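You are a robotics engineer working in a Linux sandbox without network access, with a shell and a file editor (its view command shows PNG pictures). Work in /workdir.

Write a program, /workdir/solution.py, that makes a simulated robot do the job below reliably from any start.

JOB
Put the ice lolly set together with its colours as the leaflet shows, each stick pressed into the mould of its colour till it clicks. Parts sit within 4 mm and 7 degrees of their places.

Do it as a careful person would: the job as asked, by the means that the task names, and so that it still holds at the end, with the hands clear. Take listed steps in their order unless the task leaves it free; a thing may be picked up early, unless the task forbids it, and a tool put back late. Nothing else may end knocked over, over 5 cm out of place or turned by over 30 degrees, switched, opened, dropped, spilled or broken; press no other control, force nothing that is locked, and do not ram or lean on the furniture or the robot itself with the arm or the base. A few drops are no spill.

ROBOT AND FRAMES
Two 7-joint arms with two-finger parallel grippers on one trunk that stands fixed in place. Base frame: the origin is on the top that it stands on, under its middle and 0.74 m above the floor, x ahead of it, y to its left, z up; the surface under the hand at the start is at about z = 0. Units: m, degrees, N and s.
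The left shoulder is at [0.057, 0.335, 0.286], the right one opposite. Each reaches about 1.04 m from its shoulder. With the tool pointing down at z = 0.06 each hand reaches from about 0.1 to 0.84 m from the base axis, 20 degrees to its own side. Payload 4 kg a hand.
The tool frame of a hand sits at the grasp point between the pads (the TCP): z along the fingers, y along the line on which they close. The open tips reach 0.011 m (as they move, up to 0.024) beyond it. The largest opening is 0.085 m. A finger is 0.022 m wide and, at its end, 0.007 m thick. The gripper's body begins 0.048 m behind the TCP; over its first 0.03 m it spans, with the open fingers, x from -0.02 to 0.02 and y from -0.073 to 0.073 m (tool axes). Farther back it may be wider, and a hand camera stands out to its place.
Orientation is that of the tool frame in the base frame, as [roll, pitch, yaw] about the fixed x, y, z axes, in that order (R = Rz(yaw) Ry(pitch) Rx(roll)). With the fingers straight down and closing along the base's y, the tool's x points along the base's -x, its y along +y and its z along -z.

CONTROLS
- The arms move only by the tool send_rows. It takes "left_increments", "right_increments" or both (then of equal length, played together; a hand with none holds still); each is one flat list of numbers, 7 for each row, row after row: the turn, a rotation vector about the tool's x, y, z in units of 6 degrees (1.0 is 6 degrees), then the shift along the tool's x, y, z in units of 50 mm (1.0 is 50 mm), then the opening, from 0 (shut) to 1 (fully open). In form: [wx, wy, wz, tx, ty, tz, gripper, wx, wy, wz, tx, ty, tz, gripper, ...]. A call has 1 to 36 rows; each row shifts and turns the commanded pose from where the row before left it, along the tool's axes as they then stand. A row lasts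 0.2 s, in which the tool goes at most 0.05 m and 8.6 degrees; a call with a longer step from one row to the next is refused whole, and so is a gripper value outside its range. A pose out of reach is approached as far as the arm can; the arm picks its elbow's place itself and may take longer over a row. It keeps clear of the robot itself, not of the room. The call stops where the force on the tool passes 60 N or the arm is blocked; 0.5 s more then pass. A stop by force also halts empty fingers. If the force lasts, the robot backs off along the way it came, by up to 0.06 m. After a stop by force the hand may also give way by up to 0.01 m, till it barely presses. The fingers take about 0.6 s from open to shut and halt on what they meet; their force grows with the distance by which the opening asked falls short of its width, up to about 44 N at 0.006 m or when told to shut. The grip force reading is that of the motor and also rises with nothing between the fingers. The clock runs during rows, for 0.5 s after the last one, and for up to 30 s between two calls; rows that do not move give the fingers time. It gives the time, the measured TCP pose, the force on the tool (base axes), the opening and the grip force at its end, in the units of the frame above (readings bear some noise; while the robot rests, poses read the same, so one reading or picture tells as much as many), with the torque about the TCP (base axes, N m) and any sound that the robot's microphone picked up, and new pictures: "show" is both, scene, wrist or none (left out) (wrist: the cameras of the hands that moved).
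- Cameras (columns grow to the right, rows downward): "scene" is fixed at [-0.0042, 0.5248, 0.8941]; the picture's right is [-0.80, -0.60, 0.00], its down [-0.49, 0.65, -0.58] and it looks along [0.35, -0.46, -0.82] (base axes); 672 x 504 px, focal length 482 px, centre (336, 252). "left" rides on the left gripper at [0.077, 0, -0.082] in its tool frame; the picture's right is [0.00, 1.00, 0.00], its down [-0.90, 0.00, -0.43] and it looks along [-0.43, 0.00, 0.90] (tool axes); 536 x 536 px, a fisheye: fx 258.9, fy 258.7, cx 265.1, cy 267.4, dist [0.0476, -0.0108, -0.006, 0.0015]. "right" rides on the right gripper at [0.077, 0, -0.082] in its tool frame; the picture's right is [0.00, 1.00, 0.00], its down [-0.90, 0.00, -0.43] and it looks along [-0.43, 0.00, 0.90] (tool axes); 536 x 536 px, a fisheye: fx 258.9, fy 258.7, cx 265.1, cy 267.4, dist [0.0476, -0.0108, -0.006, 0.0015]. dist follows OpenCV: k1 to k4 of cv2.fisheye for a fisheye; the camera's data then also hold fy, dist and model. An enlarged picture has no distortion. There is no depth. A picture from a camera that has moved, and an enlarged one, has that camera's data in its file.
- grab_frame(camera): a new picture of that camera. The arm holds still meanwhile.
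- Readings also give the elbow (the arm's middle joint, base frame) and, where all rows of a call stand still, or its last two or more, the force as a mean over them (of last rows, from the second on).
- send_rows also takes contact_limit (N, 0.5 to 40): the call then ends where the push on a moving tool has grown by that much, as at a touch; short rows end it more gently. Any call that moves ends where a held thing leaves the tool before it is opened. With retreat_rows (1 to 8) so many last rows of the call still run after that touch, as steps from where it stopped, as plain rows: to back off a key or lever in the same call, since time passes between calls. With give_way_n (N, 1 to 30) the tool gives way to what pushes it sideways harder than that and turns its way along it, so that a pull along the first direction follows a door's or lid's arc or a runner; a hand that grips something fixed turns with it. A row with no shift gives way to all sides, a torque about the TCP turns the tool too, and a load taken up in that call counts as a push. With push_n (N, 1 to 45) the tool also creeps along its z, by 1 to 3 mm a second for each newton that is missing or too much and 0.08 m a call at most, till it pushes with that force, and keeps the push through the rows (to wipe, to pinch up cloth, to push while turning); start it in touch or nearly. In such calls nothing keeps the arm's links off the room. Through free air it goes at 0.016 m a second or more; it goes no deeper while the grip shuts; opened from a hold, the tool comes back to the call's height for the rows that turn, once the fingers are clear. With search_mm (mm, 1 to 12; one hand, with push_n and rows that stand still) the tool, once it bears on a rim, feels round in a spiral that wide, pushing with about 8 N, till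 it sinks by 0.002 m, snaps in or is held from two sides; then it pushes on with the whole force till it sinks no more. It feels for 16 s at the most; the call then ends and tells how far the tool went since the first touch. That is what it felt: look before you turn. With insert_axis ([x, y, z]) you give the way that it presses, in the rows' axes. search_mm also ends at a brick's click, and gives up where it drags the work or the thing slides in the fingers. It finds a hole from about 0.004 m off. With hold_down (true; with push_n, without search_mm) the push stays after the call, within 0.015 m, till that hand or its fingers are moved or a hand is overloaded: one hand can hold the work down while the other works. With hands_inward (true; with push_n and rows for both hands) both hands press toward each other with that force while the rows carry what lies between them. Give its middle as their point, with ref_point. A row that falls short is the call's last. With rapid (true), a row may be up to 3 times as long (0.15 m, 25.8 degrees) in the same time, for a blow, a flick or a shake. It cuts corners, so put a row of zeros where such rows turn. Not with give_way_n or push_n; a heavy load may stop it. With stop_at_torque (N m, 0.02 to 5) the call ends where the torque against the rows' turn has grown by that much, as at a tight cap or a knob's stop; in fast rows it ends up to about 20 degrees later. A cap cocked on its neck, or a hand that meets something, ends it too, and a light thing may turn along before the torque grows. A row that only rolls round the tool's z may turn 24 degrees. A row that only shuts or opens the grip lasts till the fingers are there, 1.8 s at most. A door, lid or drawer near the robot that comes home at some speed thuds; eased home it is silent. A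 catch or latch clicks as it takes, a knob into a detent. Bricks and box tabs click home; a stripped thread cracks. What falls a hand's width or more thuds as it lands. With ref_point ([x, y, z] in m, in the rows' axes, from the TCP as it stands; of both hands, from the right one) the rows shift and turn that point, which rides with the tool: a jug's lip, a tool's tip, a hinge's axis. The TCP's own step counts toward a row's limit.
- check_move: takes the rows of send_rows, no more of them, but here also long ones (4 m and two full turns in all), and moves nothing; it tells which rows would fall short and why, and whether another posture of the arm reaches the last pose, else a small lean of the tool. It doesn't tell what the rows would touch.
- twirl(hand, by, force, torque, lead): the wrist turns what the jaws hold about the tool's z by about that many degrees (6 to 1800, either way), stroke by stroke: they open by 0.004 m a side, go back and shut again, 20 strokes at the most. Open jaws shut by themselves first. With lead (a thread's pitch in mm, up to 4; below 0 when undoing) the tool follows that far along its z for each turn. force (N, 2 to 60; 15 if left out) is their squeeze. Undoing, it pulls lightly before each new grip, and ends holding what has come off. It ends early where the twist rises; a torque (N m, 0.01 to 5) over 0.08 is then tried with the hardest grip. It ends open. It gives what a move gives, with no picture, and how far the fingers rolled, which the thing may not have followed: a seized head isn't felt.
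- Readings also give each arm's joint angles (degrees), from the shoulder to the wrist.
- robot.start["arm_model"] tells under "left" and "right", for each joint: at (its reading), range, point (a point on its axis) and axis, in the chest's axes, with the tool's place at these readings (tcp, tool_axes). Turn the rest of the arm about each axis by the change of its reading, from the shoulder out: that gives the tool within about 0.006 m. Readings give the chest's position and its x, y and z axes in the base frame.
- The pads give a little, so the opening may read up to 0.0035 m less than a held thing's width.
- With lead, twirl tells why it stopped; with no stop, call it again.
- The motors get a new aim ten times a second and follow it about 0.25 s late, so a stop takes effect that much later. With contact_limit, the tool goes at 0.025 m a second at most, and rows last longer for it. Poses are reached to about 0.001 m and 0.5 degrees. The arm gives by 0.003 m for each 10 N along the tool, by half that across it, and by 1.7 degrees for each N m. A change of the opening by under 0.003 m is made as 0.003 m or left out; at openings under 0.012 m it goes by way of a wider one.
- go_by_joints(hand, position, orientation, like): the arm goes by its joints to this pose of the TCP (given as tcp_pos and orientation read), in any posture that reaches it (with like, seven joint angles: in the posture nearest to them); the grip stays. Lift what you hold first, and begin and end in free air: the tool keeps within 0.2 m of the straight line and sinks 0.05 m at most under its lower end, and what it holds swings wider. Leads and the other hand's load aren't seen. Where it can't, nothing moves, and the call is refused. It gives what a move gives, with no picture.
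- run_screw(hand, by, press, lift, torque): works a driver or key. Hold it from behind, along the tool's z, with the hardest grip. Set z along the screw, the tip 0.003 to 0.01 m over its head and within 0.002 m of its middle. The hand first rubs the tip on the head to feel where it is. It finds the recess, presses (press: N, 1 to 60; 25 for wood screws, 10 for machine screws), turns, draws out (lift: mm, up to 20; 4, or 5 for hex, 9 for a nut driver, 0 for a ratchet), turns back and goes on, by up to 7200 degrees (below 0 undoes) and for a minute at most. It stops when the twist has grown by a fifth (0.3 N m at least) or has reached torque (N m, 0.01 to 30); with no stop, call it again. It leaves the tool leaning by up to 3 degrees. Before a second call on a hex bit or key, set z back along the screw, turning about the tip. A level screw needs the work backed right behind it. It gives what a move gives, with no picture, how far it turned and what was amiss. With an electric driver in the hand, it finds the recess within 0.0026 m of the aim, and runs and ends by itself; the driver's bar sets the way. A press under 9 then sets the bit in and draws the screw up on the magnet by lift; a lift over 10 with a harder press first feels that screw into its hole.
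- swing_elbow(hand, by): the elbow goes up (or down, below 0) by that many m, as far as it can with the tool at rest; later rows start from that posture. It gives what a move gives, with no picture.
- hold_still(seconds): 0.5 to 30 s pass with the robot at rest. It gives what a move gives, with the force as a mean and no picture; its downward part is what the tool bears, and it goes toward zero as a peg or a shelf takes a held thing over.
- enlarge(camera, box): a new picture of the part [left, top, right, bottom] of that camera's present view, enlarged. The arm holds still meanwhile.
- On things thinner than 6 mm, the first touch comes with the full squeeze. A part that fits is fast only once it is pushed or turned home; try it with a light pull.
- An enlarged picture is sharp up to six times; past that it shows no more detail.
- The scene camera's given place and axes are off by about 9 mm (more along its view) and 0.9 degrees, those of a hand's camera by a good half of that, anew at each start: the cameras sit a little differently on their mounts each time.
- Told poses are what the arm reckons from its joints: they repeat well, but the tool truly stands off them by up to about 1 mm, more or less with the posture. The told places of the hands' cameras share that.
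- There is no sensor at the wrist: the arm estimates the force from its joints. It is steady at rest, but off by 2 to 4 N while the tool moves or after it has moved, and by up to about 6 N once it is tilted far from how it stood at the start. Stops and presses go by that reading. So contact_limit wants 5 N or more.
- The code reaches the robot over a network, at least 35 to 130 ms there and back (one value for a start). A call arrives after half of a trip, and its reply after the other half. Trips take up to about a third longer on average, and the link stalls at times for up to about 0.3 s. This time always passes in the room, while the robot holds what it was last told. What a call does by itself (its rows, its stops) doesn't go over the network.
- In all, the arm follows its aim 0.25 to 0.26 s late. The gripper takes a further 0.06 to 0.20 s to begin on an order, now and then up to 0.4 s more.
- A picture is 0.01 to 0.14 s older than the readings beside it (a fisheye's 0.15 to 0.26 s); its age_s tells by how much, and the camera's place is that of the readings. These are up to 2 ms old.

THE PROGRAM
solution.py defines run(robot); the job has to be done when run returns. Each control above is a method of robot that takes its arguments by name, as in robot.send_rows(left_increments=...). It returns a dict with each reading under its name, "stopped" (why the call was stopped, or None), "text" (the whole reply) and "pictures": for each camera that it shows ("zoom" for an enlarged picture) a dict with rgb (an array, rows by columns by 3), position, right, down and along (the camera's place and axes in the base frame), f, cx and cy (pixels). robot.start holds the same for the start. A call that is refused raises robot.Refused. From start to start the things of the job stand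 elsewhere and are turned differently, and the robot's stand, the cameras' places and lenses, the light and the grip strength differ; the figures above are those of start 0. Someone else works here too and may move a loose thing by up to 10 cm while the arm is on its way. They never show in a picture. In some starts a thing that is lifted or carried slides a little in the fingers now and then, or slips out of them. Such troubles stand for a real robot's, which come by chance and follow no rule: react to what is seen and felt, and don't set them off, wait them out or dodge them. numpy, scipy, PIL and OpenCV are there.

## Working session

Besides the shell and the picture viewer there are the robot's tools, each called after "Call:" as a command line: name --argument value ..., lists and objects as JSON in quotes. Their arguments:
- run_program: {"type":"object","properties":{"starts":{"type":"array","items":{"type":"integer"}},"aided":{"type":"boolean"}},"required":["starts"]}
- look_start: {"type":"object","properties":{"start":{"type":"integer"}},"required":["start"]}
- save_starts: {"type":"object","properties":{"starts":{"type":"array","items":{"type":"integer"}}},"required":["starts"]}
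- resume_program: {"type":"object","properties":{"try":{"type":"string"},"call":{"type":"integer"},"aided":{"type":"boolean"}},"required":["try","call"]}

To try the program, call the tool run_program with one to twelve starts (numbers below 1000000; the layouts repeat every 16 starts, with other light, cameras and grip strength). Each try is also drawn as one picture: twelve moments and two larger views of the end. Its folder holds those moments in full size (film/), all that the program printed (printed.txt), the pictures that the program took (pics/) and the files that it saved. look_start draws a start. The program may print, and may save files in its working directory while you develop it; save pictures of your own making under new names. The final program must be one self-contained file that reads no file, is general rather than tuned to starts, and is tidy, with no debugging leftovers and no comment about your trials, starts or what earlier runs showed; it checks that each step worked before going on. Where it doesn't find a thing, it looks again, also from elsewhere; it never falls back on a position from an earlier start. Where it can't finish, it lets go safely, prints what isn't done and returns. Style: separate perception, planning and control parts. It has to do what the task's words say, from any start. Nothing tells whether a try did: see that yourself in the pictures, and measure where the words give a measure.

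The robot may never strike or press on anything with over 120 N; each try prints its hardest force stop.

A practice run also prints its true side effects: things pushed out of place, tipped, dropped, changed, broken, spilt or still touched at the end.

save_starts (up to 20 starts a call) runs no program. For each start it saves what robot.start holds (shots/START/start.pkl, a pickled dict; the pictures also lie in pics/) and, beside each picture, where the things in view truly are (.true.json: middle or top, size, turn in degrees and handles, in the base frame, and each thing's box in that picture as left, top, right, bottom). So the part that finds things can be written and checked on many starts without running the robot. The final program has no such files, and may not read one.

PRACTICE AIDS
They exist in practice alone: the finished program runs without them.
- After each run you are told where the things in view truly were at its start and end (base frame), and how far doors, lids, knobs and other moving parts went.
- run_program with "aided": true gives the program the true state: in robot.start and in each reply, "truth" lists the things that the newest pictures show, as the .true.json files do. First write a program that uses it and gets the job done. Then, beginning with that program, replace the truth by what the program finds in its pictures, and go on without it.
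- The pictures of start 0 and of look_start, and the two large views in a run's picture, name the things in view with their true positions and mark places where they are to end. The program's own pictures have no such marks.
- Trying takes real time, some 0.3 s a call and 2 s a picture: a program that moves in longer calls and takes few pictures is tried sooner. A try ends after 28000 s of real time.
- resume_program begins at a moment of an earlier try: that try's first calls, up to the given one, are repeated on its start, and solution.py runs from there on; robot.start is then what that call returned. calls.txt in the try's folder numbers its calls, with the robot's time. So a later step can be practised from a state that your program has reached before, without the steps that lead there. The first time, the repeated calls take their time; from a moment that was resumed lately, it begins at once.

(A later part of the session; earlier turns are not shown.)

```bash
cd /workdir; cat src/p3_perception.py
```

```text
# ======================================================================================
# Perception
# ======================================================================================

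COLOURS = ('red', 'orange', 'yellow', 'green', 'blue', 'purple')
LABELS = ('table', 'dull', 'dark', 'grey', 'shade', 'white', 'wood') + COLOURS
DARK = LABELS.index('dark')
TABLE_RGB = np.array([85.0, 115.0, 108.0])
# For each label: its hues and its least strength, once the picture is balanced on the table top.
HUES = {'dull': (150, 230, .04), 'table': (150, 230, .07), 'wood': (38, 85, .09), 'red': (-15, 38, .15),
        'orange': (38, 63, .30), 'yellow': (68, 115, .19), 'green': (115, 166, .16),
        'blue': (222, 280, .15), 'purple': (280, 345, .10)}
# What else a surface of each colour may look like, in shade or in glare; faint likeness may cover half of it.
FAINT = 0.05
LOOKALIKES = {'white': {'shade': .5, 'grey': .5}, 'grey': {'white': FAINT, 'shade': FAINT, 'dull': .4},
              'wood': {'orange': .6, 'yellow': .3}, 'red': {'orange': .1},
              'orange': {'red': .3, 'wood': .2, 'yellow': .1}, 'yellow': {'orange': .2, 'wood': .3},
              'paper': {'white': 1.0, 'shade': .5, 'grey': .5, **dict.fromkeys(COLOURS, .3)}}
# The grey of the ends is a little cool, whereas white plastic in the shade looks a little warm.
WARMEST_GREY = 0.007
OTHER_THING = -0.4
FISHEYE_FOCUS = 260.0
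TABLE_MIDDLE, TABLE_RADIUS = np.array([.4, 0, 0]), 0.8
# The heights on which a part may have come to rest: table, draining hole, board, rack, block or moulds.
IN_BLOCK_LEVEL = 0.006
ANY_LEVELS = (0.0, IN_BLOCK_LEVEL, .016, .03, .056, .08)


def balance(image):
    """The gains for red, green and blue that give the table top its usual colour."""
    hue, saturation, value = cv2.split(cv2.cvtColor(image / 255, cv2.COLOR_RGB2HSV))
    table = (hue > 130) & (hue < 205) & (saturation > .12) & (saturation < .55) & (value > .15)
    return np.float32(TABLE_RGB / np.median(image[table], axis=0) if table.sum() > 2000 else (1, 1, 1))


def chroma(image):
    """The brightness of each pixel, how red it is against green, and how yellow against blue."""
    red, green, blue = cv2.split(image)
    total = red + green + blue + 15
    return total, (red - green) / total, ((red + green) / 2 - blue) / total


def labelled(image):
    """The label of each pixel of a balanced picture."""
    total, a, b = chroma(image)
    hue, strength = np.degrees(np.arctan2(b, a)), np.hypot(a, b)
    labels = np.where(total > 480, LABELS.index('white'), LABELS.index('shade')).astype(np.uint8)
    labels[(b < WARMEST_GREY) & (total < 540)] = LABELS.index('grey')
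    for name, (first, last, least) in HUES.items():
        labels[((hue - first) % 360 < last - first) & (strength > least)] = LABELS.index(name)
    labels[(total < 75) | (total < 130) & (labels <= LABELS.index('shade'))] = DARK
    return labels


def likeness(colour):
    """How much each label speaks for a colour, from -1 to 1."""
    known = {'table': -1.0, 'dull': -1.0, 'dark': 0.0, **LOOKALIKES.get(colour, {}), colour: 1.0}
    return np.array([known.get(label, OTHER_THING) for label in LABELS], np.float32)


class Slack:
    """How far a camera truly is from its told place, in its own axes."""

    def __init__(self, metres, degrees):
        self.spread = np.repeat([metres, math.radians(degrees)], 3)
        self.shift = np.zeros(6)


class View:
    """One picture, with its camera and with the robot's own parts that may be in the way."""

    def __init__(self, picture, mount, blockers, gains=None):
        self.told = framed(picture['position'], picture['along'], np.array(picture['down']))
        self.focus = np.array([picture['f'], picture.get('fy', picture['f'])])
        self.centre = np.array([picture['cx'], picture['cy']]) - 0.5
        self.distortion = picture.get('dist')
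        self.mount, self.sway, self.blockers = mount, Slack(.001, .15), blockers
        self.image = cv2.GaussianBlur(picture['rgb'].astype(np.float32), (0, 0), 0.7)
        self.gains = balance(self.image) if gains is None else gains
        self.labels = labelled(self.image * self.gains)
        self.grain = math.sqrt(max(self.focus[0] / FISHEYE_FOCUS, 1.0))
        self.enlarged_for = None

    @property
    def pose(self):
        return self.told @ twist(self.mount.shift + self.sway.shift)

    def pixels(self, points):
        local = apply(inverse(self.pose), points)
        off_axis = np.maximum(length(local[..., :2]), 1e-9)
        angle = np.minimum(np.arctan2(off_axis, local[..., 2]), 1.5)
        if self.distortion is None:
            radius = np.tan(angle)
        else:
            radius = angle * np.polyval([*self.distortion[::-1], 1.0], angle ** 2)
        return local[..., :2] * (radius / off_axis)[..., None] * self.focus + self.centre

    def framing(self, pixels, border=0):
        return ((pixels > border) & (pixels < np.array(self.labels.shape[::-1]) - 1 - border)).all(-1)

    def square_round(self, points):
        """The left, top, right and bottom of a square of the picture that shows the points."""
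        pixels, size = self.pixels(points), len(self.labels)
        half = np.clip(np.ptp(pixels, axis=0).max() / 2 + 12, 55, size / 2)
        middle = np.clip((pixels.min(0) + pixels.max(0)) / 2, half, size - half)
        return [int(side) for side in (*middle - half, *middle + half)]

    def labels_at(self, points):
        pixels = self.pixels(points)
        inside = self.framing(pixels)
        columns, rows = np.rint(pixels * inside[:, None]).astype(int).T
        return np.where(inside, self.labels[rows, columns], DARK)

    def hidden(self, points, others):
        """Which points lie behind or in the other boxes, or behind or close by the robot."""
        boxes = self.blockers + others
        eye = self.pose[:3, 3]
        start = boxes.local(eye)
        ends = boxes.local(points)
        rays = ends - start + 1e-12
        middle, half = -start / rays, boxes.halves / np.abs(rays)
        enter, leave = (middle - half).max(-1), (middle + half).min(-1)
        short = 1 - .006 / length(points - eye)[:, None]
        behind = (enter > 0) & (enter < leave) & (enter < short)
        margins = np.where(np.arange(len(boxes.halves)) < len(self.blockers.halves), .0015, -.0015)
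        return (behind | ((np.abs(ends) - boxes.halves).max(-1) < margins)).any(1)


def evidence(views, colour, points):
    """How much the views agree that there is that colour at the points, from -1 to 1."""
    votes, weights = 0.0, 1e-9
    for view in views:
        labels = view.labels_at(points)
        weight = np.where(labels == DARK, .15, 1.0) / length(points - view.pose[:3, 3]) ** 2
        votes, weights = votes + weight * likeness(colour)[labels], weights + weight
    return votes / weights


@functools.cache
def probes(kind, number):
    """Points in a part and points beside it, relative to its core, for one of its attitudes."""
    if kind is LEAFLET:
        return tuple(points - kind.core for points in LEAFLET_PROBES)
    pose = kind.attitudes[number]
    solid, random = kind.solid.placed(pose), np.random.default_rng(0)
    faces = solid.halves.prod(1) / solid.halves.min(1)
    chosen = random.choice(len(faces), 300, p=faces / faces.sum())
    local = random.uniform(-1, 1, (300, 3)) * np.maximum(solid.halves[chosen] - .002, 0)
    inner = np.einsum('nij,nj->ni', solid.poses[chosen, :3, :3], local) + solid.poses[chosen, :3, 3]
    ways = np.column_stack([unit(random.normal(size=(3000, 2))), np.zeros(3000)])
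    outer = np.tile(inner, (10, 1)) + ways * random.uniform(1, 5, (3000, 1)) * kind.cell
    plumb = outer[:, None] * [1, 1, 0] + np.linspace(0, inner[:, 2].max(), 30)[:, None] * UP
    gaps = solid.distances(plumb).min((1, 2))
    outer = outer[(gaps > kind.cell) & (gaps < 3 * kind.cell)]
    core = apply(pose, kind.core)
    return inner[:90] - core, outer[:90] - core


class Volume:
    """Evidence for a colour on a grid of cells, worked out only where it is asked for."""

    def __init__(self, views, colour, cell, centre, radius, taken):
        self.views, self.colour, self.cell, self.taken = views, colour, cell, taken
        self.half = int(radius / cell) + 2
        self.shape = (2 * self.half + 1, 2 * self.half + 1, int(min(80 * cell, .45) / cell))
        self.strides = np.array([self.shape[1] * self.shape[2], self.shape[2], 1])
        self.corner = np.array([centre[0] - self.half * cell, centre[1] - self.half * cell, -cell])
        self.values = np.full(math.prod(self.shape), np.nan, np.float32)

    def steps(self, offsets):
        return np.rint(offsets / self.cell).astype(int) @ self.strides

    def points(self, cells):
        return self.corner + np.stack(np.unravel_index(cells, self.shape), axis=-1) * self.cell

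    def __getitem__(self, cells):
        new = np.unique(cells[np.isnan(self.values[cells])])
        if len(new):
            points = self.points(new)
            values = evidence(self.views, self.colour, points)
            likely = np.flatnonzero(values > 0)
            for chunk in np.array_split(likely, len(likely) // 5000 + 1):
                gaps = self.taken.distances(points[chunk]).min(1, initial=1.0)
                values[chunk[gaps < .8 * self.cell]] = OTHER_THING
            self.values[new] = values
        return self.values[cells]


def guesses(views, thing, centre, radius, taken, attitudes, levels):
    """Poses within a radius at which the thing's colour fills its shape, best first."""
    kind = thing.kind
    volume = Volume(views, thing.colour, kind.cell, centre, radius + kind.radius + 6 * kind.cell, taken)
    span = np.arange(-radius, radius, kind.cell)
    floor = np.stack(np.meshgrid(span + centre[0], span + centre[1], [0.0]), axis=-1).reshape(-1, 3)
    floor = floor[length(floor[:, :2] - centre[:2]) < radius]
    found = []
    for (number, rest), level in itertools.product(enumerate(attitudes), levels):
        core = apply(rest, kind.core)
        anchors = volume.steps(floor + (core[2] + level) * UP - volume.corner)
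        anchors = anchors[volume[anchors] > .15]
        beside = volume[anchors[:, None] + volume.steps(ring(1, 1, .5, 0) * 2 * kind.radius)].mean(1)
        chosen = np.argsort(beside - volume[anchors])[:1500]
        anchors, beside = anchors[chosen], beside[chosen]
        if not len(anchors):
            continue
        period = 180 if kind is not LEAFLET and abs(rest[2, 2]) > .99 else 360
        yaws = np.arange(0, period, min(12.0, math.degrees(1.2 * kind.cell / kind.radius)))
        inside, around = (volume[anchors[:, None] + np.array(
            [volume.steps(apply(turned('z', yaw), points)) for yaw in yaws])[:, None]].mean(-1)
            for points in probes(kind, number))
        scores, places = inside - .7 * around - .5 * beside, volume.points(anchors)
        for _ in range(3):
            at_yaw, at_place = np.unravel_index(scores.argmax(), scores.shape)
            pose = moved(*places[at_place, :2], level) @ turned('z', yaws[at_yaw]) @ moved(*-core[:2]) @ rest
            found.append((scores[at_yaw, at_place] - .2 * (number > 0 and kind is not STICK), pose))
            scores[np.ix_(np.abs(wrapped((yaws - yaws[at_yaw]) * 360 / period)) < 35 * 360 / period,
                          length(places - places[at_place]) < kind.radius)] = -2
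    found.sort(key=lambda guess: -guess[0])
    return [pose for score, pose in found if score > max(.45, found[0][0] - .5)]


def outline(view, kind, pose, spacing):
    """Points along the edges that a part shows in a view, the edges' directions, and which are creases."""
    eye, normal = view.pose[:3, 3], pose[:3, 2]
    facing = inverse(framed(eye, apply(pose, kind.points.mean(0)) - eye, view.pose[:3, 1]))

    def flat(points):
        local = apply(facing, points)
        return local[:, :2] / np.maximum(local[:, 2:], .01)

    def along(loop):
        edges = np.roll(loop, -1, axis=0) - loop
        shown = np.radians(angle_between(loop - eye, loop + edges - eye)) * view.focus[0]
        marks = np.arange(spacing / 2, shown.sum(), spacing)
        edge = np.searchsorted(np.cumsum(shown), marks)
        share = 1 - (np.cumsum(shown)[edge] - marks) / shown[edge]
        return np.hstack([loop[edge] + share[:, None] * edges[edge], unit(edges[edge])])

    def left_of_eye(found):
        return (np.cross(normal, found[:, 3:]) * unit(eye - found[:, :3])).sum(1)

    hulls = [apply(pose, hull) for hull in kind.hulls]
    loops = [hull[cv2.convexHull(flat(hull).astype(np.float32), returnPoints=False)[:, 0]]
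             for hull in hulls]
    samples = []
    for loop in loops:
        found = along(loop)
        for other in (flat(other) for other in loops if other is not loop):
            inward = unit(np.roll(other, -1, axis=0) - other)[:, ::-1] * [-1, 1]
            depth = flat(found[:, :3]) @ inward.T - (other * inward).sum(1)
            found = found[depth.min(1) < -1.0 / view.focus[0]]
        samples.append(found)
    for rim in (apply(pose, rim) for rim in kind.rims):
        if angle_between(eye - rim.mean(0), normal) < 60:
            found = along(rim)
            found[left_of_eye(found) > 0, :3] -= kind.rim_depth * normal
            samples.append(found)
    borders = sum(map(len, samples))
    for crease in (apply(pose, crease) for crease in kind.creases):
        if view.grain > 1.2 and angle_between(eye - crease.mean(0), normal) < 70:
            found = along(crease)
            found = found[left_of_eye(found) < -.1]
            samples.append(found[~view.hidden(found[:, :3], kind.solid.placed(pose))])
    samples = np.vstack(samples)
    return samples[:, :3], samples[:, 3:], np.arange(len(samples)) >= borders


def edge_offsets(view, colour, pixels, normals, creases, reach):
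    """How far along each normal the likeliest edge of a colour lies; NaN where there is none."""
    steps = np.arange(-reach - 2, reach + 2.1, .5)
    grid = (pixels[:, None] + normals[:, None] * steps[:, None]).astype(np.float32)
    shades = cv2.remap(view.image, grid, None, cv2.INTER_CUBIC)
    own = cv2.remap(likeness(colour)[view.labels], grid, None, cv2.INTER_LINEAR)
    slope = length(shades[:, 2:] - shades[:, :-2])
    before, here, after = slope[:, 2:-4], slope[:, 3:-3], slope[:, 4:-2]
    inside, outside = own[:, :-8], own[:, 8:]
    if colour in COLOURS and view.grain > 1.2:
        # A glossy flank mirrors what is behind it and keeps only a tinge of its own colour.
        _, a, b = chroma(shades * view.gains)
        hue = math.radians(np.mean(HUES[colour][:2]))
        tinge = a * math.cos(hue) + b * math.sin(hue)
        pale = np.hypot(a, b)[:, :-8] < .2
        inside = np.where(pale, np.maximum(inside, np.minimum((tinge[:, :-8] - tinge[:, 8:]) / .04 - 1, .6)), inside)
    merit = np.sqrt(here) * (1.1 + inside)
    merit *= np.where(creases[:, None], 1.1 + outside, 1 + np.clip(inside - outside, 0, 2))
    merit *= (here >= before) & (here >= after) & (here > 3 + 1.5 * minimum_filter1d(slope, 11)[:, 3:-3])
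< truncated lines 289-384 >
...es the fits, and the given slacks of the cameras with them, until the edges match."""
    free = [*fits, *slacks]
    spread = np.concatenate([item.spread for item in free])
    for reach in reaches:
        offsets, rows = [], []
        for fit in fits:
            matches = [fit.match(view, reach) for view in fit.views]
            fit.misses, fit.leverage, _ = map(np.concatenate, zip(*matches))
            offsets.append(fit.misses)
            for view, (_, by_thing, by_camera) in zip(fit.views, matches):
                parts = {fit: by_thing, view.mount: by_camera, view.sway: by_camera}
                rows.append(np.hstack([parts.get(item, np.zeros((len(by_thing), len(item.shift)))) for item in free]))
        offsets, rows = np.concatenate(offsets), np.vstack(rows) * spread
        offsets, rows = offsets[~np.isnan(offsets)], rows[~np.isnan(offsets)]
        so_far = np.concatenate([item.shift for item in free]) / spread
        step, noise = np.zeros(len(spread)), max(1.0, reach / 2)
        for scale in (1.5, 1, .7, .5, .5):
            weighted = rows.T / (noise ** 2 + ((offsets - rows @ step) / scale) ** 2)
            step = np.linalg.solve(weighted @ rows + np.eye(len(step)), weighted @ offsets - so_far)
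        for item, shift in zip(free, np.split((so_far + step) * spread, np.cumsum([len(item.shift) for item in free]))):
            item.shift = shift


class Scene:
    """The things on the table, each where it was last seen."""

    FAIR, GOOD, SURE = 0.35, 0.5, 0.65

    def __init__(self):
        self.leaflet = Thing(LEAFLET, 'paper', 'leaflet')
        self.block = Thing(BLOCK, 'wood', 'draining block')
        self.base, self.rack = Thing(BASE, 'white', 'base'), Thing(RACK, 'white', 'rack')
        self.ends = [Thing(END, 'grey', f'{which} end') for which in ('first', 'second')]
        self.moulds = {colour: Thing(MOULD, colour) for colour in COLOURS}
        self.sticks = {colour: Thing(STICK, colour) for colour in COLOURS}
        self.parts = [self.base, self.rack, *self.moulds.values(), *self.sticks.values(), *self.ends]
        self.things = [self.leaflet, self.block, *self.parts]
        self.landmarks = [self.leaflet, self.block, self.rack, self.base]
        self.table = None

    @property
    def anchor(self):
        """The part by which the half-built stand is best seen."""
        return self.rack if self.rack.seated else self.base

    def riders(self, thing, pose):
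        """The parts that go along if a thing comes to a pose, each with its own new pose."""
        if not (thing.seated and thing is self.anchor):
            return {}
        base = nearest_twin(levelled(pose), self.base.pose)
        return {part: base @ part.seat for part in self.parts if part.seated}

    def others(self, thing, small_too=True):
        """The boxes of all things that stay behind if one is moved."""
        riders = self.riders(thing, np.eye(4))
        return boxes_of(other for other in self.things if other is not thing and other not in riders
                        and not other.lost and (small_too or not other.kind.small))

    def note(self, thing, pose):
        """Notes where a thing is, which cannot be lower than on the table; a tilted rack is not seated."""
        pose = moved(z=max(0, -apply(pose, thing.kind.points)[:, 2].min() - .0005)) @ pose
        if thing is self.rack and angle_between(pose[:3, 2], UP) > 8:
            thing.seated = False
        for part, place in (self.riders(thing, pose) or {thing: pose}).items():
            part.pose, part.lost = place, False

    def fitted(self, thing, pose, views, spread=RESTING, reaches=(10, 6, 4, 3, 2), pivot=None):
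        carried = [part.kind.boxes.placed(place) for part, place in self.riders(thing, pose).items()
                   if part is not thing]
        fit = Fit(thing, pose, views, sum(carried, self.others(thing)), spread, pivot)
        adjust([fit], reaches)
        return fit

    def refit(self, thing, views):
        """The best match for a thing close to where it was last seen."""
        rest = thing.pose if thing.seated else thing.kind.at_rest(thing.pose)
        fits = [self.fitted(thing, rest, views, RESTING, (14, 10, 6, 4, 3, 2))] if rest is not None else []
        if not thing.seated and not any(fit.quality > .75 for fit in fits):
            fits.append(self.fitted(thing, thing.pose, views, LOOSE / 3, (14, 10, 6, 4, 3, 2)))
        return max(fits, key=Fit.merit)

    def follow_stand(self, views):
        """Notes where the stand is, if the views show it plainly near its last place; says whether they do."""
        fit = self.refit(self.anchor, views)
        plain = fit.quality > self.GOOD and fit.firmness > self.FAIR
        if plain:
            self.note(self.anchor, fit.pose)
        return plain

    def mouth(self, colour, views, least):
        """The x and y of a seated mould's opening, if the views show it well enough; else None."""
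        fit = self.fitted(self.moulds[colour], self.moulds[colour].pose, views, SEATED)
        return tuple(apply(fit.pose, MOULD_HEIGHT * UP)[:2]) if fit.quality > least else None

    def held_fit(self, thing, tool, views, spread):
        """The best match for a part between the fingers, where it may have swung, rocked or slid."""
        unchanged = best = self.fitted(thing, thing.pose, views, spread, (5, 4, 3, 2, 2), tool)
        for changes in (SMALL_SLIPS, LARGE_SLIPS):
            poses = [tool @ turned('y', swing) @ turned('x', rock) @ moved(z=slide) @ inverse(tool) @ thing.pose
                     for swing, rock, slide in changes]
            fits = [self.fitted(thing, pose, views, spread, (14, 10, 7, 5, 4, 3, 2), tool) for pose in poses]
            best = max([best, *fits], key=lambda fit: fit.quality + fit.firmness + .1 * (fit is unchanged))
            if best.quality > self.GOOD and best.firmness > self.GOOD:
                break
        return best

    def plausible(self, fit):
        """Whether a fitted thing is over the table, and sunk neither into it nor into anything as large."""
        kind, poses = fit.thing.kind, fit.pose[None]
        if self.table and length((self.table.points - apply(fit.pose, kind.core))[:, :2]).min() > .1:
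            return False
        gap = kind.solid.clearance(poses, self.others(fit.thing, kind.small))[0]
        return min(kind.solid.lowest(poses)[0], gap) > -1.7 * kind.cell

    def empty_seats(self, kind):
        """The poses in which a part of a kind could have fallen into the rack or its moulds."""
        return [self.base.pose @ part.seat for part in self.parts
                if part.kind is kind and self.rack.seated and not part.seated]

    def best_fit(self, thing, views, centre=TABLE_MIDDLE, radius=TABLE_RADIUS, anywhere=False):
        """The best match for a thing within a radius, lying flat or else leaning; or None."""
        kind = thing.kind
        fallen = anywhere and kind.pinches
        levels = ((thing.seat[2, 3],) if thing.seated else ANY_LEVELS if fallen
                  else (0.0, IN_BLOCK_LEVEL) if kind is STICK else (0.0,))
        reaches = (6, 4, 3, 2) if kind.small else (20, 14, 10, 6, 4, 3)
        poses = guesses(views, thing, centre, radius, STAND + self.others(thing, kind.small),
                        kind.attitudes if fallen else kind.rests, levels)
        fits = []
        for pose in poses[:8 + 12 * anywhere] + self.empty_seats(kind):
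            fits.append(self.fitted(thing, pose, views, RESTING, (10, *reaches)))
            if (kind.small or fallen) and .2 < fits[-1].quality < .8:
                fits.append(self.fitted(thing, fits[-1].pose, views, LOOSE, (10, 8, *reaches)))
            fits = list(filter(self.plausible, fits))
            if any(fit.quality > .8 for fit in fits):
                break
        best = max(fits, key=Fit.merit, default=None)
        if best and kind.small and best.quality < self.SURE:
            fit = self.fitted(thing, best.pose @ kind.flip, views, LOOSE, (10, 8, *reaches))
            best = max(filter(self.plausible, (best, fit)), key=Fit.merit)
        for along, across, turn in SHAKES if best and not kind.small else ():
            if best.quality < self.SURE:
                pose = best.pose @ moved(along * kind.radius, across * kind.radius) @ turned('z', turn)
                fit = self.fitted(thing, pose, views, RESTING, (30, 20, *reaches))
                best = max(filter(self.plausible, (best, fit)), key=Fit.merit)
        return best

    def find(self, thing, views, least, **where):
        """Searches for a thing and notes where it is; says whether it was found."""
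        fit = self.best_fit(thing, views, **where)
        if fit and fit.quality > least:
            self.note(thing, fit.pose)
        return bool(fit and fit.quality > least)

    def absent(self, things, view):
        """Those of the things that the view should show plainly, but doesn't."""
        near = [thing for thing in things if thing.pose is not None and length(thing.core - view.pose[:3, 3]) < .35]
        fits = [self.fitted(thing, thing.pose, [view], RESTING, (8, 5, 3, 2)) for thing in near]
        return [fit.thing for fit in fits if len(fit.misses) > 40 and fit.shown > .5 and fit.quality < .25]

    def calibrate(self, views):
        """Works out how the cameras sit on the hands, from the large things seen from all sides."""
        fits = [Fit(thing, levelled(thing.pose), views, self.others(thing))
                for thing in self.landmarks if thing.pose is not None]
        adjust(fits[-3:], (14, 10, 6, 4, 3, 2), [*{view.mount for view in views}, *(view.sway for view in views)])
        for fit in fits[:-3]:
            adjust([fit])
        for fit in fits:
            fit.thing.pose, fit.thing.lost = (fit.pose, False) if fit.quality > self.SURE else (None, True)

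    def find_landmarks(self, views):
        """Finds the large things, each of which helps to set the cameras right for the next."""
        for thing in self.landmarks * 3:
            if thing.lost and self.find(thing, views, .25):
                self.calibrate(views)

    def colour_order(self, views):
        """The colours of the six places as the leaflet shows them; None if they are not clear."""
        patches = apply(self.leaflet.pose, KEY_PATCHES[:, None] + np.outer([-.007, 0, .007], X_AXIS)).reshape(-1, 3)
        views = [view for view in views if not view.hidden(patches, self.others(self.leaflet)).any()
                 and (view.pose[:3, 3] - patches[0]) @ (self.leaflet.pose @ LEAFLET_LEAN)[:3, 1] < -.1]
        if not views:
            return None
        votes = np.array([evidence(views, colour, patches).reshape(6, -1).mean(1) for colour in COLOURS])
        order = [COLOURS[best] for best in votes.argmax(0)]
        return order if len(set(order)) == len(COLOURS) and votes.max(0).min() > .3 else None

    def assign_seats(self, order):
        """Gives each part its seat, with the leaflet's back row away from the reader; returns them in order."""
        if not -135 < wrapped(heading(self.base.pose) - heading(self.leaflet.pose)) < 45:
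            self.base.pose = self.base.pose @ HALF_TURN
        self.base.seated = True
        self.ends.sort(key=lambda end: apply(inverse(self.base.pose), end.core)[0])
        for end, x in zip(self.ends, (-END_X, END_X)):
            end.seat = moved(x, 0, FLOOR_Z)
        self.rack.seat = moved(z=RACK_Z)
        for colour, (y, x) in zip(order, itertools.product((MOULD_Y, -MOULD_Y), (-MOULD_X, 0, MOULD_X))):
            self.moulds[colour].seat = moved(x, y, FLOOR_Z)
            self.sticks[colour].seat = moved(x, y, FLOOR_Z + MOULD_HEIGHT)
        middles_first = [order[place] for place in (1, 0, 2, 4, 3, 5)]
        return [*self.ends, self.rack, *map(self.moulds.get, middles_first), *map(self.sticks.get, middles_first)]

    def lying_on_stand(self):
        """The loose parts that lie where the stand is to rise."""
        room = box((-.131, .131), (-.064, .064), (0, .15))
        return [part for part in self.parts if not part.seated and not part.lost
                and room.clearance(self.base.pose[None], part.boxes())[0] < -.003]

    def in_seat(self, part, views):
        """Whether the views show a part in its seat; None if they don't show enough of that place."""
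        seat = self.base.pose @ part.seat
        tight, loose = (self.fitted(part, seat, views, spread) for spread in (SEATED, LOOSE / 3))
        sunk = loose.shift[2] < -.003
        fit = tight if sunk else max(tight, loose, key=Fit.merit)
        offset = apply(fit.pose, part.kind.core) - apply(seat, part.kind.core)
        if fit.quality > self.GOOD:
            return bool(length(offset[:2]) < (.0045 if part.kind is END else .007)
                        and -.008 < offset[2] < .004 and difference(fit.pose, seat)[1] < 7)
        return False if len(fit.misses) > 40 and fit.shown > .5 and fit.quality < .25 else None

    def seat(self, part):
        part.pose, part.seated, part.lost = self.base.pose @ part.seat, True, False
        part.has_been_seated = True

    def check_seats(self, parts, views):
        """Counts those of the seated parts as lost that the views show to be out of their seats."""
        for part in parts:
            if part.seated and self.in_seat(part, views) is False:
                part.seated, part.lost = False, True

    def check_stand(self, views):
        """Checks the seats from the top down; a part in its seat vouches for what is under it."""
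        self.check_seats(self.sticks.values(), views)
        self.check_seats([self.moulds[colour] for colour in COLOURS if not self.sticks[colour].seated], views)
        self.check_seats([] if self.rack.seated else self.ends, views)


Table = namedtuple('Table', 'points bare')


def table_grid(views, known=Boxes()):
    """Points on the table top, and which of them are bare but for the known things."""
    span = np.arange(-TABLE_RADIUS, TABLE_RADIUS, .02)
    points = TABLE_MIDDLE + np.stack(np.meshgrid(span, span, [0.0]), axis=-1).reshape(-1, 3)
    bare = evidence(views, 'table', points)
    inside = Delaunay(points[bare > .6, :2]).find_simplex(points[:, :2]) >= 0
    shaded = np.mean([view.hidden(points, known) for view in views], axis=0) - np.mean(
        [view.hidden(points, Boxes()) for view in views], axis=0)
    bare = (bare + 2 * shaded > .3) | (known.distances(points).min(1, initial=1.0) < .015)
    bare &= binary_erosion(inside.reshape(len(span), -1), iterations=3).ravel()
    return Table(points[inside], bare[inside])


def exposure(views, points, boxes):
    """How well each point has been seen: more for nearer and more frontal views."""
    total = np.zeros(len(points))
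    for view in views:
        rays = points - view.pose[:3, 3]
        shown = (angle_between(rays, view.pose[:3, 2]) < 55) & ~view.hidden(points, boxes)
        total += shown * (.3 / length(rays)) ** 3
    return total
```

```bash
cd /workdir; sed -n 286,388p src/p3_perception.py
```

```text
    merit = np.sqrt(here) * (1.1 + inside)
    merit *= np.where(creases[:, None], 1.1 + outside, 1 + np.clip(inside - outside, 0, 2))
    merit *= (here >= before) & (here >= after) & (here > 3 + 1.5 * minimum_filter1d(slope, 11)[:, 3:-3])
    merit *= np.exp(-.5 * (steps[4:-4] / (.7 * reach)) ** 2)
    best = np.arange(len(pixels)), merit.argmax(1)
    bend = np.minimum(before[best] - 2 * here[best] + after[best], -1e-6)
    offsets = steps[4:-4][best[1]] + .25 * np.clip((before[best] - after[best]) / bend, -2, 2)
    return np.where(merit[best] > 0, offsets, np.nan)


# How far a part may be from where it is expected: along and about the axes of the fit's pivot.
RESTING = np.array([.03, .03, .0003, *np.radians([.1, .1, 20])])
LOOSE = np.array([.03, .03, .01, *np.radians([10, 10, 20])])
SEATED = np.array([.002, .002, .001, *np.radians([1, 1, 2])])
PINCHED = np.array([.003, .001, .003, *np.radians([2, 5, 1])])
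ASKEW = np.array([.003, .001, .003, *np.radians([10, 5, 2])])
OFFERED = np.array([.003, .003, .003, *np.radians([3, 3, 3])])
# Other starts for a poor match: along and across the thing in units of its radius, and turned.
SHAKES = [(0, 0, 0), *itertools.product((0, -.12, .12, -.24, .24), (0, -.06, .06), (-10, 10))]
# How a held part may have moved: its swing between the pads, its rocking on them, and its slide.
SMALL_SLIPS = [*itertools.product((0, -7, 7), [0], (0, -.005, .005, .01)), (0, -3, 0), (0, 3, 0)]
LARGE_SLIPS = [*itertools.product((-15, 15, -25, 25, -45, 45, -70, 70), [0], (-.004, .006))]


class Fit:
    """A thing's pose while and after its edges are matched with views.

    The last number of its shift is by how many pixels blur makes the thing look swollen.
    """

    def __init__(self, thing, pose, views, others, spread=RESTING, pivot=None):
        self.thing, self.others, self.spread = thing, others, np.append(spread, .3)
        self.views = [view for view in views if view.enlarged_for is not thing] or views
        self.pivot = moved(*apply(pose, thing.kind.core)) if pivot is None else pivot
        self.from_pivot = inverse(self.pivot) @ pose
        self.shift = np.zeros(7)
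        self.misses, self.leverage = np.zeros(0), np.zeros((0, 7))

    @property
    def pose(self):
        return self.pivot @ twist(self.shift[:6]) @ self.from_pivot

    def match(self, view, reach):
        """The offsets to the view's edges, and how they change with the thing and the camera."""
        points, ways, creases = outline(view, self.thing.kind, self.pose, max(3.0, reach / 2) * view.grain)
        shown = view.framing(view.pixels(points), 6) & ~view.hidden(points, self.others)
        shown &= angle_between(points - view.pose[:3, 3], view.pose[:3, 2]) < 60
        points, ways, creases = points[shown], ways[shown], creases[shown]
        if not len(points):
            return np.zeros(0), np.zeros((0, 7)), np.zeros((0, 6))
        pixels = view.pixels(points)
        gradients = (view.pixels(points[:, None] + 1e-5 * np.eye(3)) - pixels[:, None]) / 1e-5
        normals = unit(np.einsum('ni,nij->nj', ways, gradients))[:, ::-1] * [1, -1]
        pull = np.einsum('nij,nj->ni', gradients, normals)
        offsets = edge_offsets(view, self.thing.colour, pixels, normals, creases, reach * view.grain)

        def leverage(frame):
            return np.hstack([pull @ frame[:3, :3], np.cross(points - frame[:3, 3], pull) @ frame[:3, :3]])

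        by_thing = np.column_stack([leverage(self.pivot @ moved(*self.shift[:3])), ~creases])
        return ((offsets - self.shift[6] * ~creases) / view.grain, by_thing / view.grain,
                -leverage(view.pose) / view.grain)

    @property
    def firmness(self):
        """The share of edges that match, among those that hold the pose in its weakest direction."""
        weights = np.abs(self.leverage[:, :6])
        return ((np.abs(self.misses) < 1.2) @ weights / (weights.sum(0) + 1e-9)).min()

    def body_labels(self):
        """For points throughout the thing and for each view, the label there; 'dark' if hidden."""
        kind = self.thing.kind
        inner = apply(self.pose, np.vstack([probes(kind, 0)[0] @ kind.rests[0][:3, :3] + kind.core, *kind.lips]))
        return np.concatenate([np.where(view.hidden(inner, self.others), DARK, view.labels_at(inner))
                               for view in self.views])

    @property
    def shown(self):
        return np.mean(self.body_labels != DARK)

    def quality(self):
        """From 0 to 1: the share of edges that match times the share of the body in its colour."""
        labels, colour = self.body_labels[self.body_labels != DARK], self.thing.colour
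        commonest = COLOURS[np.bincount(labels, minlength=len(LABELS))[-len(COLOURS):].argmax()]
        if len(labels) < 10 or colour in COLOURS and colour != commonest:
            return 0.0
        alike = likeness(colour)[labels]
        share = min(np.mean(alike > 0), 2 * np.mean(alike > 1.5 * FAINT))
        return np.sum(np.abs(self.misses) < 1.2) / (len(self.misses) + 20) * share

    def merit(self):
        """The quality, less a little where the thing was free to lean."""
        return self.quality - .06 * (self.spread[2] > SEATED[2])


def adjust(fits, reaches=(10, 6, 4, 3, 2), slacks=()):
    """Moves the fits, and the given slacks of the cameras with them, until the edges match."""
    free = [*fits, *slacks]
    spread = np.concatenate([item.spread for item in free])
    for reach in reaches:
        offsets, rows = [], []
```

```bash
cd /workdir; cat src/p6_job.py
```

```text
# ======================================================================================
# The job
# ======================================================================================

# From where the left hand first looks round, and its wrist's roll there; the right one mirrors it.
LOOKOUTS = ((.47, .24, .37, 120), (.45, -.02, .37, 40), (.25, .22, .36, -40), (.22, -.02, .33, -120))
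# For each kind of part: how far above its seat it hangs clear, how far above it the tight part of
# the way begins, within what height it counts as being in, and how much play it has there.
Fitting = namedtuple('Fitting', 'clear tight home play')
FITTINGS = {END: Fitting(.010, .010, .004, .001), RACK: Fitting(.011, .011, .003, .002),
            MOULD: Fitting(.051, .051, .010, .003), STICK: Fitting(.056, .012, .006, .0015)}
# The forces with which a stick is pressed, till it clicks.
PRESSES = (25, 38)
# Where to feel for a seat: along its x and y in units of the play, and turned by degrees.
NUDGES = ((0, 0, 0), (0, 0, 0), (1, 0, 0), (-1, 0, 0), (0, 1, 0), (0, -1, 0), (0, 0, .8), (0, 0, -.8),
          (1, 1, 0), (-1, -1, 0), (1, -1, 0), (-1, 1, 0),
          (0, 2.2, 0), (0, -2.2, 0), (2.2, 0, 0), (-2.2, 0, 0), (0, 3.5, 0), (0, -3.5, 0))


class Scout:
    """Moves the hands' cameras about to find things."""

    def __init__(self, body, scene):
        self.body, self.scene, self.planner = body, scene, body.planner

    def look_round(self, start):
        """Views of the whole table from high above."""
        body = self.body
        views = [body.view(arm, start['pictures'][hand]) for hand, arm in body.arms.items()]
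        for arm in body.arms.values():
            arm.glide(moved(z=max(LOOKOUTS[0][2] - arm.pose[2, 3], 0)) @ arm.pose, .04)
        self.planner.choose_parking(0)
        for hand in ('right', 'left'):
            arm = body.arms[hand]
            for x, y, z, roll in LOOKOUTS:
                place = np.array([x, SIDE[hand] * y, z])
                way = place - self.planner.linkages[hand].shoulder
                yaw = math.degrees(math.atan2(way[1], way[0])) + 180 - SIDE[hand] * roll
                stop = self.planner.best_stop(hand, [pointing_down(place, yaw)])
                if stop:
                    body.go_alone(arm, stop)
                    views.append(body.view(arm))
            body.park(arm)
            views.append(body.view(arm))
        return views

    def look_at(self, point, height=.2, count=2):
        """Views of a point from several sides, by whichever hand is better placed."""
        views = []
        for hand in sorted(SIDE, key=lambda hand: (self.body.arms[hand].load is not None,
                                                   length(point - self.body.arms[hand].pose[:3, 3]))):
            while len(views) < count:
                stop = self.planner.viewpoint(hand, point, height, [view.pose[:3, 3] for view in views])
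                if stop is None:
                    break
                arm = self.body.arms[hand]
                try:
                    self.body.go_alone(arm, stop)
                except Barred:
                    break
                if arm.load is None and arm.width < WIDEST - .005:
                    arm.open(WIDEST)
                views.append(self.body.view(arm))
                self.notice_absent(views[-1])
        return views

    def survey(self, start):
        """Finds everything; returns the colours of the six places as the leaflet shows them."""
        scene = self.scene
        views = self.look_round(start)
        scene.find_landmarks(views)
        scene.table = table_grid(views)
        for thing in scene.landmarks:
            if thing.lost:
                self.locate(thing, views)
        self.planner.choose_parking(60)
        for part in scene.parts:
            if part.lost:
                scene.find(part, views, scene.SURE)
        for part in scene.parts:
            if part.lost:
                self.locate(part, views)
        scene.table = table_grid(views, boxes_of(scene.parts))
        for _ in range(3):
            order = scene.colour_order(views)
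            if order:
                return order
            views = self.look_at(apply(scene.leaflet.pose, KEY_PATCHES.mean(0) - [0, .06, 0]))
        raise Trouble('the colours on the leaflet cannot be made out')

    def locate(self, thing, views):
        """Looks where a thing seems to be, else where least was seen; adds what it sees to the views."""
        scene, points = self.scene, self.scene.table.points
        last = None if thing.pose is None else thing.core
        remoteness = 1.0 if last is None else 1 + (length(points[:, :2] - last[:2]) / .1) ** 2
        if not thing.seated:
            thing.pose = None
        may_be_home = not thing.seated and (thing.has_been_seated or thing.kind is MOULD and scene.rack.seated)
        tried = np.zeros(len(points))
        for attempt in range(14):
            if views and may_be_home and scene.in_seat(thing, views):
                scene.seat(thing)
                return
            region = {} if last is None or attempt > 8 else dict(centre=last, radius=.16 + .04 * attempt)
            fit = scene.best_fit(thing, views, anywhere=last is not None or attempt > 1, **region) if views else None
            spot = apply(fit.pose, thing.kind.core) if fit and fit.quality > .2 else None
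            seen = spot is not None and exposure(views, spot[None], fit.others)[0]
            least = scene.SURE if seen < 4 else scene.GOOD if seen < 8 or attempt < 6 else scene.FAIR
            if spot is not None and min(fit.quality, fit.firmness + .05) > least and seen > .6:
                scene.note(thing, fit.pose)
                return
            if spot is None or seen > 8 or tried[length(points - spot).argmin()] > 1.5:
                boxes = scene.others(thing)
                covered = (STAND + boxes).distances(points + .01 * UP).min(1) < .012
                need = (exposure(views, points + .01 * UP, boxes) + .05 + 2 * tried) * remoteness
                spot = points[np.where(covered & (attempt > 0 or last is None), np.inf, need).argmin()]
            tried += np.exp(-(length(points[:, :2] - spot[:2]) / .08) ** 2)
            views += self.look_at(spot, .43 if scene.leaflet.lost else .24 if thing.kind.small else .3)
        raise Missing(f'the {thing.name} is nowhere to be seen')

    def find_lost(self):
        views = []
        for thing in self.scene.things * 2:
            if thing.lost:
                self.locate(thing, views)

    def inspect(self):
        """Looks at the stand from several sides, to see that all that was put in is still in place."""
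        scene = self.scene
        views = [] if scene.anchor.lost else self.look_at(scene.base.core, .28, 3)
        if not views or not scene.follow_stand(views):
            self.locate(scene.anchor, views)
        scene.check_stand(views)

    def notice_absent(self, view):
        """Counts the things near the camera as lost that are no longer where they were; returns them."""
        scene, loads = self.scene, [arm.load for arm in self.body.arms.values()]
        absent = scene.absent([thing for thing in scene.things
                               if thing not in loads and (thing is scene.anchor or not thing.seated)], view)
        for thing in absent:
            thing.lost = True
        return absent


class Handler:
    """Picks parts up, passes them from hand to hand, and puts them in their places."""

    def __init__(self, body, scene, scout):
        self.body, self.scene, self.scout, self.planner = body, scene, scout, body.planner

    def look(self, arm, thing, spread=PINCHED):
        """Close views of a thing; the hold on what is held and the things round it are checked in them."""
        views = self.body.close_views(arm, thing)
        if arm.load:
            self.check_hold(arm, views, spread)
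        absent = self.scout.notice_absent(views[0])
        if absent:
            raise Trouble(f'the {absent[0].name} is not where it was')
        return views

    def close_in(self, arm, part, grip):
        """Takes the last step to a part and shuts the fingers on it; else backs off."""
        target = part.pose @ grip.pose
        arm.feel(target)
        if difference(arm.pose, target)[0] < .005:
            arm.shut()
            if arm.grips(grip.width):
                return
        arm.open(grip.opening)
        arm.glide(arm.pose @ moved(z=-BACK_OFF))
        raise Trouble(f'the {arm.hand} hand missed the {part.name}')

    def pick(self, part, visit):
        arm, grip, scene = self.body.arms[visit.hand], visit.grip, self.scene
        arm.open(grip.opening)
        self.body.go_alone(arm, visit.stop)
        views = []
        for back in (BACK_OFF / 2, BACK_OFF / 5):
            views += self.look(arm, part)
            fit = scene.refit(part, views)
            if fit.quality < scene.FAIR or fit.firmness < .2:
                part.lost = True
                raise Trouble(f'the {part.name} does not lie as it seemed')
            scene.note(part, fit.pose)
            if not self.planner.still_works(arm.hand, part, part.pose, grip, False):
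                raise Trouble(f'the {part.name} needs another grip')
            arm.settle(part.pose @ grip.pose @ moved(z=-back), .0006)
        self.close_in(arm, part, grip)
        arm.hold(part, part.pose)
        way_out = self.planner.way_out(part)
        if way_out.any():
            arm.feel(moved(*way_out) @ arm.pose, BUMP)
        arm.rise(PICK_LIFT)

    def check_hold(self, arm, views, spread):
        """Sees how the part really sits in the fingers."""
        fit = self.scene.held_fit(arm.load, arm.pose, views, spread)
        if fit.quality < self.scene.FAIR:
            raise Trouble(f'it is unclear how the {arm.load.name} sits in the {arm.hand} hand')
        arm.hold(arm.load, fit.pose)

    def hand_over(self, part, handover):
        body, grip = self.body, handover.taking.grip
        taker, giver = body.arms[handover.taking.hand], body.arms[OTHER[handover.taking.hand]]
        body.go_alone(giver, handover.stop)
        taker.open(grip.opening)
        body.go(taker, handover.taking.stop)
        self.check_hold(giver, body.close_views(giver, part), ASKEW)
        views = []
        for back in (BACK_OFF / 2, BACK_OFF / 5):
            views += body.close_views(taker, part)
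            self.check_hold(giver, views, OFFERED)
            if not self.planner.hands_fit(giver.grip, grip, .002):
                raise Trouble(f'the {part.name} has shifted in the {giver.hand} hand')
            taker.settle(part.pose @ grip.pose @ moved(z=-back), .0006)
        self.close_in(taker, part, grip)
        taker.hold(part, part.pose)
        giver.open(giver.width + HANDOVER_SLACK)
        giver.glide(giver.pose @ moved(z=-BACK_OFF))
        self.check_hold(taker, body.close_views(taker, part), PINCHED)

    def see_stand(self, views):
        if not self.scene.follow_stand(views):
            self.scene.anchor.lost = True
            raise Trouble(f'the {self.scene.anchor.name} is not where it was')

    def see_seat(self, part, views):
        """Where a part belongs, by the stand or by its own mould."""
        scene, mouth = self.scene, None
        if part.kind is STICK:
            mouth = (scene.mouth(part.colour, views, scene.SURE)
                     or scene.mouth(part.colour, views, scene.FAIR if scene.follow_stand(views) else scene.GOOD))
        if not mouth and part is not scene.rack:
            self.see_stand(views)
        seat = scene.base.pose @ part.seat
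        if mouth:
            seat[:2, 3] = mouth
        return seat

    def aim(self, arm, goal):
        """Looks at the held part and at its seat; returns the goal as it now appears."""
        part = arm.load
        seat = self.see_seat(part, self.look(arm, part))
        goal = nearest_twin(seat, goal)
        if not self.planner.still_works(arm.hand, part, goal, arm.grip, True):
            raise Trouble(f'the {part.name} cannot go in as it is held')
        return goal

    @staticmethod
    def push_home(arm, goal):
        """Lowers the held part toward its seat, and presses a stick in; says whether it is home."""
        part, fitting = arm.load, FITTINGS[arm.load.kind]

        def gap():
            return part.pose[2, 3] - goal[2, 3]

        arm.heard_click = False
        arm.feel(moved(z=-.004) @ goal @ arm.grip.pose, stride=2 * fitting.play)
        if not arm.heard_click and .003 < gap() < fitting.tight - .004:
            arm.feel(moved(z=-.004 - gap()) @ arm.pose, 10, .002)
        if part.kind is not STICK:
            return gap() < fitting.home
        for force in PRESSES:
            if gap() < fitting.home and not arm.heard_click:
                arm.feel(moved(z=-.045) @ arm.pose, force, .002)
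        return arm.heard_click

    def insert(self, arm, goal):
        """Feels for the seat at and round the goal; says whether the held part went home."""
        part, fitting = arm.load, FITTINGS[arm.load.kind]
        for x, y, turn in NUDGES:
            nudged = goal @ moved(x * fitting.play, y * fitting.play) @ turned('z', turn)
            arm.settle(moved(z=fitting.tight + .005) @ nudged @ arm.grip.pose)
            if self.push_home(arm, nudged):
                return True
            arm.rise(goal[2, 3] + fitting.tight + .006 - part.pose[2, 3])
        return False

    def let_go(self, arm):
        arm.open(arm.width + RELEASE_SLACK)
        arm.glide(arm.pose @ moved(z=-BACK_OFF))

    def fit_in(self, part, visit):
        """Puts a held part into its seat and checks it there."""
        arm, goal, scene = self.body.arms[visit.hand], visit.pose, self.scene
        beside = part is scene.rack and self.planner.stop_beside(arm.hand, visit.stop, goal)
        if beside:
            self.body.go_alone(arm, beside)
            self.see_stand(self.look(arm, scene.base))
        self.body.go_alone(arm, visit.stop)
        goal = self.aim(arm, goal)
        arm.settle(moved(z=FITTINGS[part.kind].clear + .014) @ goal @ arm.grip.pose, .0006)
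        goal = self.aim(arm, goal)
        arm.settle(moved(z=FITTINGS[part.kind].clear + .009) @ goal @ arm.grip.pose, .0006)
        if not self.insert(arm, goal):
            arm.rise(goal[2, 3] + PLACE_LIFT - part.pose[2, 3])
            raise Misfit(f'the {part.name} did not go home')
        self.let_go(arm)
        scene.seat(part)
        views = self.body.close_views(arm, part)
        if part is not scene.rack:
            scene.follow_stand(views)
        scene.check_seats([part], views)
        if not part.seated:
            raise Trouble(f'the {part.name} does not sit in its place')

    def lay_down(self, part, visit):
        arm = self.body.arms[visit.hand]
        self.body.go_alone(arm, visit.stop)
        self.look(arm, part, ASKEW)
        arm.settle(moved(z=.012) @ visit.pose @ arm.grip.pose, .001)
        arm.feel(moved(z=-.002) @ visit.pose @ arm.grip.pose, stride=.002)
        self.let_go(arm)
        part.pose = visit.pose

    def draw_out(self, drag):
        """Bears lightly on a part with shut fingers and draws it along."""
        arm = self.body.arms[drag.hand]
        arm.shut()
        self.body.go_alone(arm, drag.stop)
        if arm.feel(moved(z=-.012) @ drag.touch, stride=.002)['stopped']:
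            arm.rise(-.002)
            arm.glide(moved(*drag.way) @ arm.pose, .004, push_n=LIGHT_PUSH)
        arm.rise(PICK_LIFT)

    def shed(self, arm):
        """Sets the held part down on bare table by feel, however it may sit in the fingers."""
        part, stop = arm.load, self.planner.shedding_stop(arm.hand, self.scene.table)
        self.body.go_alone(arm, stop)
        arm.feel(moved(z=.002 - gripper(arm.width).lowest(arm.pose[None])[0]) @ arm.pose, stride=.005)
        self.let_go(arm)
        part.lost = True


class Job:
    """Builds the set in the leaflet's order."""

    def __init__(self, robot):
        self.robot, self.scene = robot, Scene()
        self.body = Body(robot, self.scene.things)
        self.planner = self.body.planner
        self.scout = Scout(self.body, self.scene)
        self.handler = Handler(self.body, self.scene, self.scout)

    def bring(self, part, goals, put):
        """Works step by step, planning anew each time; says whether `put` has left the part at a goal."""
        shunned, troubles = [], Counter()
        while troubles.total() < 12:
            plan = None
            try:
                self.scout.find_lost()
                if part.seated:
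                    return True
                plan = self.planner.transfer(part, goals(), shunned)
                if plan is None or troubles[Misfit] == 2:
                    return False
                if plan.picking:
                    self.handler.pick(part, plan.picking)
                elif plan.handover:
                    self.handler.hand_over(part, plan.handover)
                else:
                    put(part, plan.placing)
                    return True
            except (Dropped, Missing):
                raise
            except Trouble as trouble:
                print(f'Trying again: {trouble}.')
                troubles[type(trouble)] += 1
                if plan and plan.picking:
                    shunned.append(plan.picking)
                if troubles.total() % 3 == 0:
                    self.start_afresh(part)
        raise Trouble(f'the {part.name} keeps going wrong')

    def start_afresh(self, part):
        """Empties the hands, and forgets where exactly a part is."""
        self.empty_hands()
        part.lost = True

    def seats(self, part):
        return [self.scene.base.pose @ part.seat @ twin for twin in (np.eye(4), HALF_TURN)]

    def places_aside(self, part, rest):
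        """Where a part could rest on the table, if possible so that it can be taken straight to its seat."""
        def leads_on(place):
            laid = copy.copy(part)
            laid.pose = place
            return self.planner.transfer(laid, self.seats(part))

        free = self.planner.free_places(part, rest, self.scene.table)
        return list(filter(leads_on, free)) or free

    def set_aside(self, part):
        """Gets a part to lie elsewhere: lays it there, or else sets it down anyhow or draws it along."""
        for rest in part.kind.rests[:3]:
            if self.bring(part, functools.partial(self.places_aside, part, rest), self.handler.lay_down):
                return
        if not any(arm.load for arm in self.body.arms.values()):
            drag = self.planner.drag(part, self.scene.table)
            if drag:
                self.handler.draw_out(drag)
        self.start_afresh(part)

    def install(self, part):
        """Brings a part to its seat; if that fails, sets it aside and sees to what it should go into."""
        for _ in range(4):
            for loose in self.scene.lying_on_stand():
                if loose is not part:
                    self.set_aside(loose)
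            if self.bring(part, lambda: self.seats(part), self.handler.fit_in):
                return
            self.set_aside(part)
            seated = [other for other in self.scene.parts if other.seated]
            self.scout.inspect()
            if not all(other.seated for other in seated):
                raise Trouble('a part has come out of its place')
        raise Trouble(f'there is no way to bring the {part.name} to its place')

    def build(self):
        """Installs part after part; after a mishap and at the end, goes over the stand again."""
        sequence = self.scene.assign_seats(self.scout.survey(self.robot.start))
        patience = 30
        while patience > 0:
            patience -= 1
            try:
                self.empty_hands()
                if any(part.seated for part in sequence):
                    self.scout.inspect()
                    self.scout.find_lost()
                if all(part.seated for part in sequence):
                    return
                for part in sequence:
                    if not part.seated:
                        self.install(part)
            except Trouble as trouble:
                print(f'Looking everything over: {trouble}.')
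                patience -= 0 if isinstance(trouble, Dropped) else 5

    def empty_hands(self):
        for arm in self.body.arms.values():
            if arm.load:
                self.handler.shed(arm)

    def finish(self):
        """Leaves the hands empty and clear of the work."""
        with contextlib.suppress(Trouble):
            self.empty_hands()
        for arm in self.body.arms.values():
            with contextlib.suppress(Trouble):
                self.body.park(arm)


def run(robot):
    job = Job(robot)
    try:
        job.build()
    except (Trouble, robot.Refused) as trouble:
        print(f'Giving up: {trouble}.')
    job.finish()
    missing = [part.name for part in job.scene.parts if not part.seated]
    print(f'Not done: {", ".join(missing)}.' if missing else 'The set is put together.')
```

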